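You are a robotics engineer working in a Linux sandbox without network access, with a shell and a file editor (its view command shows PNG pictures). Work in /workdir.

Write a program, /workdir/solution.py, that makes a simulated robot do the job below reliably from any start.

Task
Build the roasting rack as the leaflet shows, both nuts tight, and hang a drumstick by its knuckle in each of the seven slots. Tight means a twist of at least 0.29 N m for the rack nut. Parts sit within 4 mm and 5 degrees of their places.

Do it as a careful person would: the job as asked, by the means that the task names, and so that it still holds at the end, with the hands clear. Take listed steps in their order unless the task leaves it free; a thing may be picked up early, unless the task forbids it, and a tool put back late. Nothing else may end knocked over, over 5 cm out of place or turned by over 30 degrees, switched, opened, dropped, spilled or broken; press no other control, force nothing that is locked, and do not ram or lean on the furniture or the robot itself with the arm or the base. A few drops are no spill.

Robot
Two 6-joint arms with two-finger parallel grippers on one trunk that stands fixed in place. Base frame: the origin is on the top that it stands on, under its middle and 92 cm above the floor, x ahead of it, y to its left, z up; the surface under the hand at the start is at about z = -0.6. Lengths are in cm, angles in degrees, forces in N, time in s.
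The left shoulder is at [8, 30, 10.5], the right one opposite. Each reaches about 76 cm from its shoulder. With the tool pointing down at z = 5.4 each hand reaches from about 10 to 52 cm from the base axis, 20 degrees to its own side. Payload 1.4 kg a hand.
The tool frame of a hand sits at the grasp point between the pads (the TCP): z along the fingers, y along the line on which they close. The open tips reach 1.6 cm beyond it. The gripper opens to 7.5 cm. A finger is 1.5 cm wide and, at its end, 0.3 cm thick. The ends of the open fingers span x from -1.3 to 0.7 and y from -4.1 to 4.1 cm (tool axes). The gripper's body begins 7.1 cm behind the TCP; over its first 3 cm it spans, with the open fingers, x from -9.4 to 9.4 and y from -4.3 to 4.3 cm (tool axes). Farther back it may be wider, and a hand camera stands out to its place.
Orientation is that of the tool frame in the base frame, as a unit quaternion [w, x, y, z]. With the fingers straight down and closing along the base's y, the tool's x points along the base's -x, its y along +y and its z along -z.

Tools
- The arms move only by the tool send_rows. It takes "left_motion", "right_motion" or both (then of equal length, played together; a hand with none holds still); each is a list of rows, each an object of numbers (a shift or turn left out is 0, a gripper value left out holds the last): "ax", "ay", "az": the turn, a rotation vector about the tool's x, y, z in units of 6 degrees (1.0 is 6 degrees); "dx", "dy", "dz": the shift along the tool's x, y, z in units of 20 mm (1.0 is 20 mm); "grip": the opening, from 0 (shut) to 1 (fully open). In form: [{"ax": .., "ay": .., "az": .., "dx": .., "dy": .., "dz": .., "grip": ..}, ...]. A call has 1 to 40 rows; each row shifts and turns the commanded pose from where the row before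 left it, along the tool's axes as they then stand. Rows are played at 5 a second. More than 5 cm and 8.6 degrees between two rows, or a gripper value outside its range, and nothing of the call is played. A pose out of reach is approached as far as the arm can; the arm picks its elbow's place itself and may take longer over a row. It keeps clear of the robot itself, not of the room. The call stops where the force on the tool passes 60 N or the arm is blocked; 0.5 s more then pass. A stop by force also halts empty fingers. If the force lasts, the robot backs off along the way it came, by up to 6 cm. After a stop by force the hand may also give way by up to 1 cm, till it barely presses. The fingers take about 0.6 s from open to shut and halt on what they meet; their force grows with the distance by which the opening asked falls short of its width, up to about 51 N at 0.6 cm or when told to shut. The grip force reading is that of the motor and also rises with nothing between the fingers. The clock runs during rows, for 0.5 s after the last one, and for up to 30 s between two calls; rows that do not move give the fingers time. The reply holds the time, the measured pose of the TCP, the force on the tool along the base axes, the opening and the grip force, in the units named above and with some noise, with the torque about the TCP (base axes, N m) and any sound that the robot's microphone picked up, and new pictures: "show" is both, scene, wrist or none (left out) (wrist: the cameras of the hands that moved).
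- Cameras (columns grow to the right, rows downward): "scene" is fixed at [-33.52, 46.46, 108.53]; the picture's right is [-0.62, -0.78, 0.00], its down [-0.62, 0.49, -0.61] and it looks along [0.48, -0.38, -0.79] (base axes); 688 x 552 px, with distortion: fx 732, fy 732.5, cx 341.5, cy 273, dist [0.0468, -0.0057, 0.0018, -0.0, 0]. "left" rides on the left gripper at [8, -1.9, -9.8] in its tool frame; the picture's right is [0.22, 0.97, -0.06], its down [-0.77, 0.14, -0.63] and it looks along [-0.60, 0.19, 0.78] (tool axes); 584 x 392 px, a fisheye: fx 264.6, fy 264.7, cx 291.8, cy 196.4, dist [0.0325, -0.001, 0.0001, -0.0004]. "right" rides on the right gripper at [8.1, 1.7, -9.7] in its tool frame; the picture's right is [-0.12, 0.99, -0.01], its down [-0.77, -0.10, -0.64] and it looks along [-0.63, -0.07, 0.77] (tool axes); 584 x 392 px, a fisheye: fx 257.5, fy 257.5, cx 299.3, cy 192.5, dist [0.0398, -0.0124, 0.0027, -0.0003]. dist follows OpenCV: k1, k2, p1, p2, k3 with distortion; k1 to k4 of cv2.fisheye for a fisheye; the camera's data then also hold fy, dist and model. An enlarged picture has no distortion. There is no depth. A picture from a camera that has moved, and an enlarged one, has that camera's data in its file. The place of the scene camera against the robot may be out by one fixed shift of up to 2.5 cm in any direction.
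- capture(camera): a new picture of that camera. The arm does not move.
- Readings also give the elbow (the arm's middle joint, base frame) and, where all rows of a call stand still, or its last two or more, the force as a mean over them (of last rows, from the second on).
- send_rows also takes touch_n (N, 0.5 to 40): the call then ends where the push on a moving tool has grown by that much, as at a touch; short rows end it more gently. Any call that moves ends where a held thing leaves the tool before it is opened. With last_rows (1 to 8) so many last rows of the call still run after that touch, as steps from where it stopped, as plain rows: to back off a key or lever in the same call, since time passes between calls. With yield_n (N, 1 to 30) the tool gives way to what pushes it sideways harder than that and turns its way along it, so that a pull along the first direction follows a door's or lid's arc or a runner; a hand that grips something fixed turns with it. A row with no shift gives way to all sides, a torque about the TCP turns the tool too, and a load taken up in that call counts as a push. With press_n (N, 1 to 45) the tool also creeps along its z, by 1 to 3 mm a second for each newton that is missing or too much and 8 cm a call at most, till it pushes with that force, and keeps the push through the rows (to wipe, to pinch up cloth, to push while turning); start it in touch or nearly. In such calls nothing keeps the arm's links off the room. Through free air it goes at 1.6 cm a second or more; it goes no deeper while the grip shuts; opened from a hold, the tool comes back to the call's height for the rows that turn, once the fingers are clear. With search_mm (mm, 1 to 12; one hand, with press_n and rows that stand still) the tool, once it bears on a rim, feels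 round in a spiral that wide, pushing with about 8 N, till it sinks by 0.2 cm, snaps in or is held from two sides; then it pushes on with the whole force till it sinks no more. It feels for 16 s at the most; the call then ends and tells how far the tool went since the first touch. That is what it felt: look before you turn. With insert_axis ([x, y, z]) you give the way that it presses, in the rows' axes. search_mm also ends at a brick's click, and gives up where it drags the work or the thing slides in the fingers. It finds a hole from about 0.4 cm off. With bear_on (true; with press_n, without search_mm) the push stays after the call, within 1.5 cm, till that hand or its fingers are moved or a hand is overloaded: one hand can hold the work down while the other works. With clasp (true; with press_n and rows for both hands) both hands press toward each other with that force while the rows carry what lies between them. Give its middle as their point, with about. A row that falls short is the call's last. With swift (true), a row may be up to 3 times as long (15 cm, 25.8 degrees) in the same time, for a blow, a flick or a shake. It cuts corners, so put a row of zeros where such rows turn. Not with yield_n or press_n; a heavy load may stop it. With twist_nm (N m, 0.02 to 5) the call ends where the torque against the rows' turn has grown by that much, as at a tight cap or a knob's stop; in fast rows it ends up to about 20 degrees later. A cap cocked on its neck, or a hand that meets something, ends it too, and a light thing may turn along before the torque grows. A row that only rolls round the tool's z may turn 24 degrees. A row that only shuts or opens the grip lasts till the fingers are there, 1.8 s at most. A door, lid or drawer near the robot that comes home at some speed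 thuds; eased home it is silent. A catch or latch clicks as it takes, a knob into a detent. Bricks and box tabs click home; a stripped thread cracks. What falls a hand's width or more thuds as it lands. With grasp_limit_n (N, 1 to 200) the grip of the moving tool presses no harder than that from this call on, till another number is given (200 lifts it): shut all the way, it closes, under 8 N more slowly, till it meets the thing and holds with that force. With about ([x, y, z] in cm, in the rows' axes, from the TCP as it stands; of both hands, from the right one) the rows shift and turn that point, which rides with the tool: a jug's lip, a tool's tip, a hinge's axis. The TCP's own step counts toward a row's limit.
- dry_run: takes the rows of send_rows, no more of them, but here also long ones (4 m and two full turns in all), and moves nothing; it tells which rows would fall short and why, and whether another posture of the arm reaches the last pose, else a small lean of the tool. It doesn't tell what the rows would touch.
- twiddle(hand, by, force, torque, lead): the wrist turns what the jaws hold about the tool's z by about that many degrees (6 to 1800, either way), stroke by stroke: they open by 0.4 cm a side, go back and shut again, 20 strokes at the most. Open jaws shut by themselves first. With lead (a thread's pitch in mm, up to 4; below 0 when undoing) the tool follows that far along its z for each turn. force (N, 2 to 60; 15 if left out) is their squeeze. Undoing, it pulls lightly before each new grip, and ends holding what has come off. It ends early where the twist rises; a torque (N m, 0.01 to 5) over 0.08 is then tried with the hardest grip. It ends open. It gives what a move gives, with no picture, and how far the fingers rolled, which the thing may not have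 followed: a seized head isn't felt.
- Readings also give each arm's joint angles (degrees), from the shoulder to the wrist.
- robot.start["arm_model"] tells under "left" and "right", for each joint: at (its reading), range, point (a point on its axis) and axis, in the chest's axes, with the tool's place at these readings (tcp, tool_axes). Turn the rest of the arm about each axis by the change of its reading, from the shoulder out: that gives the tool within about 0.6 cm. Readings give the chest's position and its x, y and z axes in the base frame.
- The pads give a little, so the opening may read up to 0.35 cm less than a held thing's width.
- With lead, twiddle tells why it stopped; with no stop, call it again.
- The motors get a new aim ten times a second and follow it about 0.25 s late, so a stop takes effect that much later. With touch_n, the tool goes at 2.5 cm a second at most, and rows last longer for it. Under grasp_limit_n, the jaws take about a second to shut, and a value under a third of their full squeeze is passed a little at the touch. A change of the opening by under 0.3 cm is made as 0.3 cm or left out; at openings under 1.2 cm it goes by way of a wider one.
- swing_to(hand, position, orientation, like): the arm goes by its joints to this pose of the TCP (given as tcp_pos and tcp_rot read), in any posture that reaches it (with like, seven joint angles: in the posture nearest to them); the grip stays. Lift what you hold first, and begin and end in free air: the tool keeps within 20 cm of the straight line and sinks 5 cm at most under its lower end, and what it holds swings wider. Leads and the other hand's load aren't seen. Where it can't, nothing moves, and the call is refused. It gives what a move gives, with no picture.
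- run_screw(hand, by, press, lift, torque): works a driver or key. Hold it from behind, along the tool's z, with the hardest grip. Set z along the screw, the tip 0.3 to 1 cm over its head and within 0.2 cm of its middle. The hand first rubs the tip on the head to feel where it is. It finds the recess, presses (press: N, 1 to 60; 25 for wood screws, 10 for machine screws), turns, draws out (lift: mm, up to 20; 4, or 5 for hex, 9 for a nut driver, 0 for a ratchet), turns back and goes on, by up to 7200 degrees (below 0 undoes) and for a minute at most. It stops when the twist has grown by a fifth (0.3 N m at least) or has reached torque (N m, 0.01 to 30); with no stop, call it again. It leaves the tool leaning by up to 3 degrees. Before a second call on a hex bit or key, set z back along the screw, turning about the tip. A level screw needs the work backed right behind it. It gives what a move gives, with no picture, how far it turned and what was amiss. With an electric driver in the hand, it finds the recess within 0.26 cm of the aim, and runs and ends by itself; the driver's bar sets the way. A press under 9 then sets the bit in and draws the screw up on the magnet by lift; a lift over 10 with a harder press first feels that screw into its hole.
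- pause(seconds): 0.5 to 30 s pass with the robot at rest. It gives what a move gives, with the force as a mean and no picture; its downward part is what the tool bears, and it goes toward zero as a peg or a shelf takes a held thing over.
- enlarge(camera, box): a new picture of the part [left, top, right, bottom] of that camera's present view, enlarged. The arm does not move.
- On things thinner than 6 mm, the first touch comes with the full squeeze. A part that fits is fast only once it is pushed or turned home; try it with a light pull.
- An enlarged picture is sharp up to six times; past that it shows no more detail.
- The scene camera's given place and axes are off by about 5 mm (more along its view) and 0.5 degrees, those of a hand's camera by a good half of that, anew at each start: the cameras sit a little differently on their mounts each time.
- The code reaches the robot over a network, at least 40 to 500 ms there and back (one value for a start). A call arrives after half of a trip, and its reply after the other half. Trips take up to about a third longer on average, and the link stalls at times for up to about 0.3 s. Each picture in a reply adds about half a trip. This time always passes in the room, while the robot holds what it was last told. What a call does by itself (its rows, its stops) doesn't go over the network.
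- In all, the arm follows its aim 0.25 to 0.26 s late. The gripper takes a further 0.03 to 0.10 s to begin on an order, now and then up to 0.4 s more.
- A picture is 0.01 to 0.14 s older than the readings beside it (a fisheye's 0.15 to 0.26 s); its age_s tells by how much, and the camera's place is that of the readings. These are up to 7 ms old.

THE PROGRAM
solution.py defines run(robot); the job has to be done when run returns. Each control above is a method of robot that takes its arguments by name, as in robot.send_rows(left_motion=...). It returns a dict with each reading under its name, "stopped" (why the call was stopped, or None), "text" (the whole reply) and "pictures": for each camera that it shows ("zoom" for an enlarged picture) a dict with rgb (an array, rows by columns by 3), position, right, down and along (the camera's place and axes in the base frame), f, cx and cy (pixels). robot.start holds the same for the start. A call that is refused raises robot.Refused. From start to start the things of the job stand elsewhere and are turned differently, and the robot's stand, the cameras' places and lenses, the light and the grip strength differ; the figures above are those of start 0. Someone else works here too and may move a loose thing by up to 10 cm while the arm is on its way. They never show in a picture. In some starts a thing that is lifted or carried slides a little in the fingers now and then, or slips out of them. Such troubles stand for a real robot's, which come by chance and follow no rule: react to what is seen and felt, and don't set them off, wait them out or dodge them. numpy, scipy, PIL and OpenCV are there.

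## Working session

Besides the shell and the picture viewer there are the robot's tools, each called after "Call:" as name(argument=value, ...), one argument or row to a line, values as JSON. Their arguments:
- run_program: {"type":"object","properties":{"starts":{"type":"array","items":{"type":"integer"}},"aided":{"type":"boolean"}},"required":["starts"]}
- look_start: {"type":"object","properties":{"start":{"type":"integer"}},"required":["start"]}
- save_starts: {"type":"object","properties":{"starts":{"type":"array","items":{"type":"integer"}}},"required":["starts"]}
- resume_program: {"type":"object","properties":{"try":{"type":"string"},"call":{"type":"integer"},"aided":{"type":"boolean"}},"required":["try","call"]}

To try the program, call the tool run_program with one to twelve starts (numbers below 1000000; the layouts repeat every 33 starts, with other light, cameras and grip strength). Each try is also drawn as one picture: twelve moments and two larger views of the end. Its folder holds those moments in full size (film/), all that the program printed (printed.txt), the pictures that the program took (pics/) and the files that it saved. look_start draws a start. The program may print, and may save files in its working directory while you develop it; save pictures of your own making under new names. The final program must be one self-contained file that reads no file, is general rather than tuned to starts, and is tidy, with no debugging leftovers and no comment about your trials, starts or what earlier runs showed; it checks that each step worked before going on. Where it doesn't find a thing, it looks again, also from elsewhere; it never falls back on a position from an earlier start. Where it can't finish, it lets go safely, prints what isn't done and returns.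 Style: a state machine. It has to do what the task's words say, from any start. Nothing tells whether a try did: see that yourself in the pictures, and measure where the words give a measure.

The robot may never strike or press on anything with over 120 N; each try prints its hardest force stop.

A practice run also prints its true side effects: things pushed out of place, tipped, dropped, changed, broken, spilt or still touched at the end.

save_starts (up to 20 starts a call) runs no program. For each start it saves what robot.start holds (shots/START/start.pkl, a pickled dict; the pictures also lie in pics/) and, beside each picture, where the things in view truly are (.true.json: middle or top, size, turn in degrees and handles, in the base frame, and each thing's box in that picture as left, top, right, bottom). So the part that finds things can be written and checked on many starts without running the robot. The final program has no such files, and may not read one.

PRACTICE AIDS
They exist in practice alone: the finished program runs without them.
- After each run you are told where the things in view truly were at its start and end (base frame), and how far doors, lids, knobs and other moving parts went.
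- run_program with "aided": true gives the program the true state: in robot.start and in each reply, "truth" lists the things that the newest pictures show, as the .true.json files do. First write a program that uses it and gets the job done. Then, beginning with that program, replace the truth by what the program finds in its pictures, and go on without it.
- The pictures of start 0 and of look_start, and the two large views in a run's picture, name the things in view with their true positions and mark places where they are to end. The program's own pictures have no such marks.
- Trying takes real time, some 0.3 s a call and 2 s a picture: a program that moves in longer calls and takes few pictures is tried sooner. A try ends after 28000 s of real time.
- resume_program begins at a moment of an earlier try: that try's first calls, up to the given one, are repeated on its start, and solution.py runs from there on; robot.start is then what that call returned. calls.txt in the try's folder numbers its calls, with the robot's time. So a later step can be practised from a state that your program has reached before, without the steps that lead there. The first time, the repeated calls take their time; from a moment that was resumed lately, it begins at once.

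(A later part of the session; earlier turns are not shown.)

Call:
run_program(
  starts=[0,10],
)

```text
start 0: the program ran to its end; ended at 1879 s after 1318 calls; force stops 0; side effects: none; picture: runs/022_start0/film.png
truly, at the start (base frame, cm): drip tray middle [19.9, 4.0, 0.8], turned -86.0 degrees; rack post middle [35.7, 14.2, 7.4], turned 99.0 degrees; rack post middle [40.1, -5.6, 7.4], turned 109.0 degrees; slotted rail middle [44.0, 5.9, 1.4], turned 98.0 degrees; chicken drumstick middle [19.0, 28.9, 1.7], turned -3.0 degrees; chicken drumstick middle [26.0, 29.9, 1.7], turned -157.0 degrees; chicken drumstick middle [33.1, 27.6, 1.7], turned -6.0 degrees; chicken drumstick middle [18.7, -21.8, 1.8], turned -28.0 degrees; chicken drumstick middle [27.4, -24.1, 1.8], turned 166.0 degrees; chicken drumstick middle [34.1, -22.9, 1.8], turned -168.0 degrees; chicken drumstick middle [42.5, -24.4, 1.8], turned -156.0 degrees; rack nut middle [35.1, 6.3, 1.0], turned -66.0 degrees; rack nut middle [36.4, 0.5, 1.0], turned 43.0 degrees; long chicken board middle [31.5, -22.6, -0.2], turned -93.0 degrees; short chicken board middle [26.0, 28.3, -0.3], turned -86.0 degrees; front left burner knob middle [26.5, -43.4, 0.1], turned to 0.0 degrees (shut 0.0, open 180.0)
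truly, at the end (base frame, cm): drip tray middle [22.9, 4.4, 0.8], turned -88.0 degrees; rack post middle [22.6, 16.2, 7.1], turned 1.0 degrees; rack post middle [23.3, -7.4, 7.1], turned 91.0 degrees; slotted rail middle [22.9, 4.4, 13.0], turned -88.0 degrees; chicken drumstick middle [24.9, 10.1, 8.7], turned 102.0 degrees; chicken drumstick middle [21.0, 12.9, 8.7], turned 60.0 degrees; chicken drumstick middle [12.5, 2.4, 1.4], turned -123.0 degrees; chicken drumstick middle [25.1, 4.6, 8.7], turned 146.0 degrees; chicken drumstick middle [21.3, 1.6, 8.7], turned 137.0 degrees; chicken drumstick middle [25.7, -1.2, 8.7], turned 92.0 degrees; chicken drumstick middle [21.3, -4.1, 8.7], turned 137.0 degrees; rack nut middle [22.7, 16.2, 14.0], turned -101.0 degrees; rack nut middle [23.3, -7.4, 14.0], turned -26.0 degrees; short chicken board middle [26.0, 28.3, -0.3], turned -85.0 degrees; kettle lid middle [39.6, 53.9, 20.8], turned to -0.0 degrees (shut 0.0, open 82.0); long chicken board middle [31.3, -22.6, -0.2], turned -93.0 degrees
truly, parts that move: front left burner knob turns from 0 (shut) to 180 (open) degrees: 0 at the start, 0 to 0 on the way, 0 at the end; kettle lid turns from 0 (shut) to 82 (open) degrees: -0 at the start, -0 to -0 on the way, -0 at the end; kettle switch turns from 0 (shut) to 14 (open) degrees: 0 at the start, 0 to 0 on the way, 0 at the end; top left unit drawer slides from 0 (shut) to 475 (open) mm: 0 at the start, 0 to 0 on the way, 0 at the end; back left burner knob turns from 0 (shut) to 180 (open) degrees: 0 at the start, 0 to 0 on the way, 0 at the end
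hang_drumstick: there is no free way
hang_drumstick: the drumstick is not where it was
check: the drumstick is not where it was
hang_drumstick: the arm fell short
check: the tray is not where it was
check: the tray is not where it was
check: the tray is not where it was
check: the tray is not where it was
check: the tray is not where it was
check: the drumstick is not where it was
hang_drumstick: the arm fell short
hang_drumstick: the arm fell short
hang_drumstick: the arm fell short
hang_drumstick: the arm fell short
hang_drumstick: the arm fell short
hang_drumstick: the arm fell short
hang_drumstick: the arm fell short
hang_drumstick: the arm fell short
hang_drumstick: the arm fell short
hang_drumstick: the arm fell short
hang_drumstick: the arm fell short
hang_drumstick: the arm fell short
hang_drumstick: the arm fell short
hang_drumstick: the arm fell short
hang_drumstick: the arm fell short
hang_drumstick: the arm fell short
hang_drumstick: the arm fell short
hang_drumstick: the arm fell short
hang_drumstick: no hand can move the drumstick
hang_drumstick: no hand can move the drumstick
Not done: 1 of 7 drumstick(s)

start 10: the program ran to its end; ended at 4015 s after 4445 calls; force stops 0; side effects: none; picture: runs/022_start10/film.png
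truly, at the start (base frame, cm): drip tray middle [25.1, -3.5, 1.3], turned -90.0 degrees; rack post middle [38.7, 6.2, 7.6], turned 91.0 degrees; rack post middle [38.9, -15.1, 7.6], turned 91.0 degrees; slotted rail middle [46.0, -4.2, 1.9], turned 91.0 degrees; chicken drumstick middle [27.0, 20.5, 2.2], turned -21.0 degrees; chicken drumstick middle [34.9, 21.5, 2.2], turned 7.0 degrees; chicken drumstick middle [41.3, 20.3, 2.2], turned -4.0 degrees; chicken drumstick middle [27.0, -27.2, 2.2], turned 45.0 degrees; chicken drumstick middle [34.2, -29.3, 2.2], turned 2.0 degrees; chicken drumstick middle [38.9, -30.0, 2.2], turned 178.0 degrees; chicken drumstick middle [45.5, -29.2, 2.2], turned -146.0 degrees; rack nut middle [40.7, 2.1, 1.4], turned 140.0 degrees; rack nut middle [40.5, -11.8, 1.4], turned 63.0 degrees; long chicken board middle [36.0, -30.0, 0.2], turned -92.0 degrees; short chicken board middle [33.8, 21.7, 0.3], turned -92.0 degrees; kettle switch middle [38.4, 40.5, 3.7], turned to 0.0 degrees (shut 0.0, open 14.0)
truly, at the end (base frame, cm): drip tray middle [25.2, -2.9, 1.3], turned -91.0 degrees; rack post middle [27.2, 9.5, 2.0], turned 89.0 degrees; rack post middle [30.7, -14.9, 2.4], turned 92.0 degrees; slotted rail middle [46.0, -4.1, 1.9], turned 91.0 degrees; chicken drumstick middle [27.0, 20.4, 2.2], turned -21.0 degrees; chicken drumstick middle [34.9, 21.5, 2.2], turned 7.0 degrees; chicken drumstick middle [41.3, 20.3, 2.2], turned -4.0 degrees; chicken drumstick middle [27.0, -27.2, 2.2], turned 45.0 degrees; chicken drumstick middle [34.2, -29.3, 2.2], turned 2.0 degrees; chicken drumstick middle [38.9, -30.0, 2.2], turned 178.0 degrees; chicken drumstick middle [45.5, -29.2, 2.2], turned -146.0 degrees; rack nut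 middle [40.7, 2.1, 1.4], turned 140.0 degrees; rack nut middle [40.5, -11.8, 1.4], turned 63.0 degrees; kettle lid middle [48.3, 45.3, 21.3], turned to -0.0 degrees (shut 0.0, open 82.0); kettle switch middle [38.4, 40.5, 3.7], turned to 0.0 degrees (shut 0.0, open 14.0); long chicken board middle [36.0, -30.0, 0.2], turned -92.0 degrees
truly, parts that move: kettle switch turns from 0 (shut) to 14 (open) degrees: 0 at the start, 0 to 0 on the way, 0 at the end; kettle lid turns from 0 (shut) to 82 (open) degrees: -0 at the start, -0 to -0 on the way, -0 at the end; front left burner knob turns from 0 (shut) to 180 (open) degrees: 0 at the start, 0 to 0 on the way, 0 at the end
stand_post: the post does not go home
stand_post: the post does not go home
stand_post: the post is not where it was
stand_post: the post does not go in
stand_post: the post does not go in
stand_post: the post does not go home
stand_post: the post does not go in
stand_post: the post does not go in
stand_post: the post does not go home
stand_post: the post does not go in
stand_post: the post does not go home
stand_post: the post does not go in
stand_post: the post does not go in
stand_post: the post does not go in
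stand_post: the post does not go in
stand_post: the post does not go in
stand_post: the post does not go in
stand_post: the post does not go in
stand_post: the post does not go in
stand_post: the post does not go in
stand_post: the post does not go in
stand_post: the post does not go in
stand_post: the post does not go in
stand_post: the post does not go in
stand_post: the post does not go in
stand_post: the post does not go in
stand_post: the post does not go in
stand_post: the post does not go home
stand_post: the post does not go in
stand_post: the post does not go in
Not done: 1 of 1 rail(s), 7 of 7 drumstick(s), 2 of 2 post(s), 2 of 2 nut(s)
```

```bash
cd /workdir; grep -v cand runs/022_start10/out.txt | cut -c1-150 | sed -n 10,62p
```

```text
[49] adopt drumstick [41.13 16.13  1.96] [-0.06 -0.99 -0.09] 0.56 0.89
[49] adopt drumstick [ 30.15 -30.06   1.97] [ 0.72 -0.69 -0.08] 0.54 0.86
[60] adopt post [38.84  6.28  0.79] [-0.  0.  1.] 0.45 0.75
[60] adopt post [ 39.08 -15.02   0.81] [-0. -0.  1.] 0.43 0.70
[60] adopt nut [40.82  2.17  0.67] [-0.  0.  1.] 0.56 0.83
[60] adopt nut [ 40.6  -11.82   0.63] [-0.  0.  1.] 0.53 0.76
[60] STATE choose
[60] STATE stand_post
[60] time None 193
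[60] fetch post [38.84  6.28  0.79] left 0.97 0 z [ 0.34 -0.01 -0.94]
[65]   fit1 post [38.82  6.31  0.79] d [-0.02  0.03 -0.  ] [0.01 0.01 3.21] sup 0.82 0.52 100 L
[70] miss [ 0.14  0.05 -0.01] [-1.9  1.6 -1. ] sag [ 0.18 -0.04  0.07 -0.22  0.   -0.26]
[71] open -0.07
[73]   fit2 post [39.68  6.48  0.79] d [0.79 0.21 0.  ] [-0.33 -0.57  2.41] sup 0.91 0.45 55 L
[73] hold [-0.8   0.15  0.25] [-0.44 -0.89 -2.27]
[77]   fit3 post [25.64  8.95  4.83] d [ 0.25 -0.02 -0.04] [ 0.25  3.83 -0.88] sup 0.98 0.65 96 LL
[77]   fit4 tray [25.22 -3.43 -0.  ] d [ 0.05  0.08 -0.  ] [-0.    0.    0.06] sup 1.00 0.71 25 LL
[84]   fit5 post [25.17  7.75  2.88] d [-0.01  0.01 -0.  ] [-0.37 -0.04  0.07] sup 1.00 0.66 94 LL
[84]   fit6 tray [25.21 -3.42 -0.  ] d [-0.01  0.01 -0.  ] [-0.  0.  0.] sup 1.00 0.63 30 LL
[84] above [-0.02 -0.02  0.1 ] sag [ 0.12 -0.1  -0.13 -0.21 -0.05 -0.15]
[85] below [ 0.1   0.05 -0.5 ] [0.6 0.1 5.6]
[92]   fit7 post [25.21  7.77  2.94] d [-0.   -0.01  0.  ] [-0.12  0.04 -0.02] sup 1.00 0.65 94 LL
[92]   fit8 tray [25.19 -3.42 -0.  ] d [-0.01 -0.   -0.  ] [-0.    0.   -0.06] sup 1.00 0.65 29 LL
[92] above [0.02 0.01 0.17] sag [ 0.12 -0.19 -0.01 -0.31 -0.15 -0.12]
[93] below [ 0.09  0.02 -0.5 ] [ 1.1 -0.3  4.9]
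[100]   fit9 post [25.12  7.67  2.98] d [-0.01 -0.02  0.  ] [-0.16 -0.03  0.04] sup 1.00 0.67 94 LL
[100]   fit10 tray [25.13 -3.36 -0.  ] d [-0.05  0.06 -0.  ] [-0.    0.   -0.04] sup 1.00 0.63 30 LL
[100] above [-0.01 -0.16  0.21] sag [ 0.02 -0.33  0.08 -0.33 -0.05 -0.06]
[105]   fit11 post [25.13  7.8   3.  ] d [0.02 0.01 0.  ] [-0.1   0.28  0.01] sup 1.00 0.68 94 LL
[105]   fit12 tray [25.16 -3.39 -0.  ] d [ 0.02 -0.02 -0.  ] [-0.    0.    0.02] sup 1.00 0.64 30 LL
[105] above [-0.03 -0.    0.22] sag [ 0.16 -0.37  0.17 -0.45 -0.12 -0.22]
[106] below [ 0.02 -0.03 -0.47] [1.  0.2 7.1]
[111]   fit13 post [25.14  7.75  3.01] d [ 0.01 -0.03  0.  ] [ 0.18  0.12 -0.09] sup 1.00 0.66 94 LL
[111]   fit14 tray [25.18 -3.42 -0.  ] d [ 0.03 -0.03 -0.  ] [-0.    0.   -0.03] sup 1.00 0.59 28 LL
[111] above [-0.04 -0.01  0.24] sag [ 0.08 -0.27  0.1  -0.3  -0.11 -0.11]
[112] below [-0.01 -0.06 -0.52] [2.5 0.2 4.9]
[113] home [0.05 0.06 1.49] [-1.6  4.1 20. ]
[113] TROUBLE stand_post the post does not go home
[113] STATE recover
[115] STATE choose
[115] STATE stand_post
[115] time 248.20 312
[118]   fit15 post [25.23  7.57  5.76] d [-0.  0.  0.] [-0.23 -0.02  0.07] sup 1.00 0.64 89 LL
[118]   fit16 tray [25.14 -3.41 -0.  ] d [-0.04  0.01 -0.  ] [-0.    0.    0.01] sup 1.00 0.74 46 LL
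[125]   fit17 post [25.28  7.62  3.06] d [-0.01  0.   -0.  ] [ 0.04 -0.23 -0.07] sup 0.99 0.63 93 LL
[125]   fit18 tray [25.12 -3.34 -0.  ] d [-0.02  0.07 -0.  ] [-0.    0.   -0.01] sup 1.00 0.62 32 LL
[125] above [ 0.15 -0.22  0.28] sag [-0.   -0.3   0.14 -0.22 -0.1  -0.2 ]
[128]   fit19 post [25.14  7.79  2.95] d [ 0.01 -0.02  0.  ] [ 0.12  0.12 -0.06] sup 0.98 0.62 94 LL
[128]   fit20 tray [25.1  -3.43 -0.  ] d [-0.02 -0.08 -0.  ] [-0.    0.   -0.02] sup 1.00 0.61 28 LL
[128] above [0.03 0.03 0.18] sag [-0.02 -0.27  0.08 -0.14 -0.09 -0.22]
[129] below [ 0.04 -0.06 -0.52] [1.7 0.  3.4]
[130] home [0.13 0.05 1.43] [-0.7  3.3 19.2]
[130] TROUBLE stand_post the post does not go home
```

```bash
cd /workdir && wc -l src/*.py && cat b.sh
```

```text
   183 src/arm.py
   305 src/cam.py
    21 src/cam0.py
    44 src/dv.py
    36 src/e1.py
    27 src/e10.py
    54 src/e11.py
    18 src/e12.py
    54 src/e13.py
    23 src/e14.py
    43 src/e2.py
    34 src/e3.py
    41 src/e4.py
    29 src/e5.py
    26 src/e6.py
    31 src/e7.py
    11 src/e8.py
    37 src/e9.py
   110 src/find.py
   187 src/fit.py
   577 src/job.py
   123 src/kin.py
   131 src/plan.py
    16 src/rec.py
   167 src/room.py
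  2328 total
#!/bin/bash
# b.sh [resume_run call [stop_state [hookfile]]]
cd /workdir; (for f in kin cam fit find arm room plan job rec dv $4; do cat src/$f.py; done; echo "RESUME,OFFSET,STOP='$1',${2:-0},'$3'") > solution.py; python -c "import ast;ast.parse(open('/workdir/solution.py').read())"; python -m pyflakes solution.py 2>/dev/null | head
```

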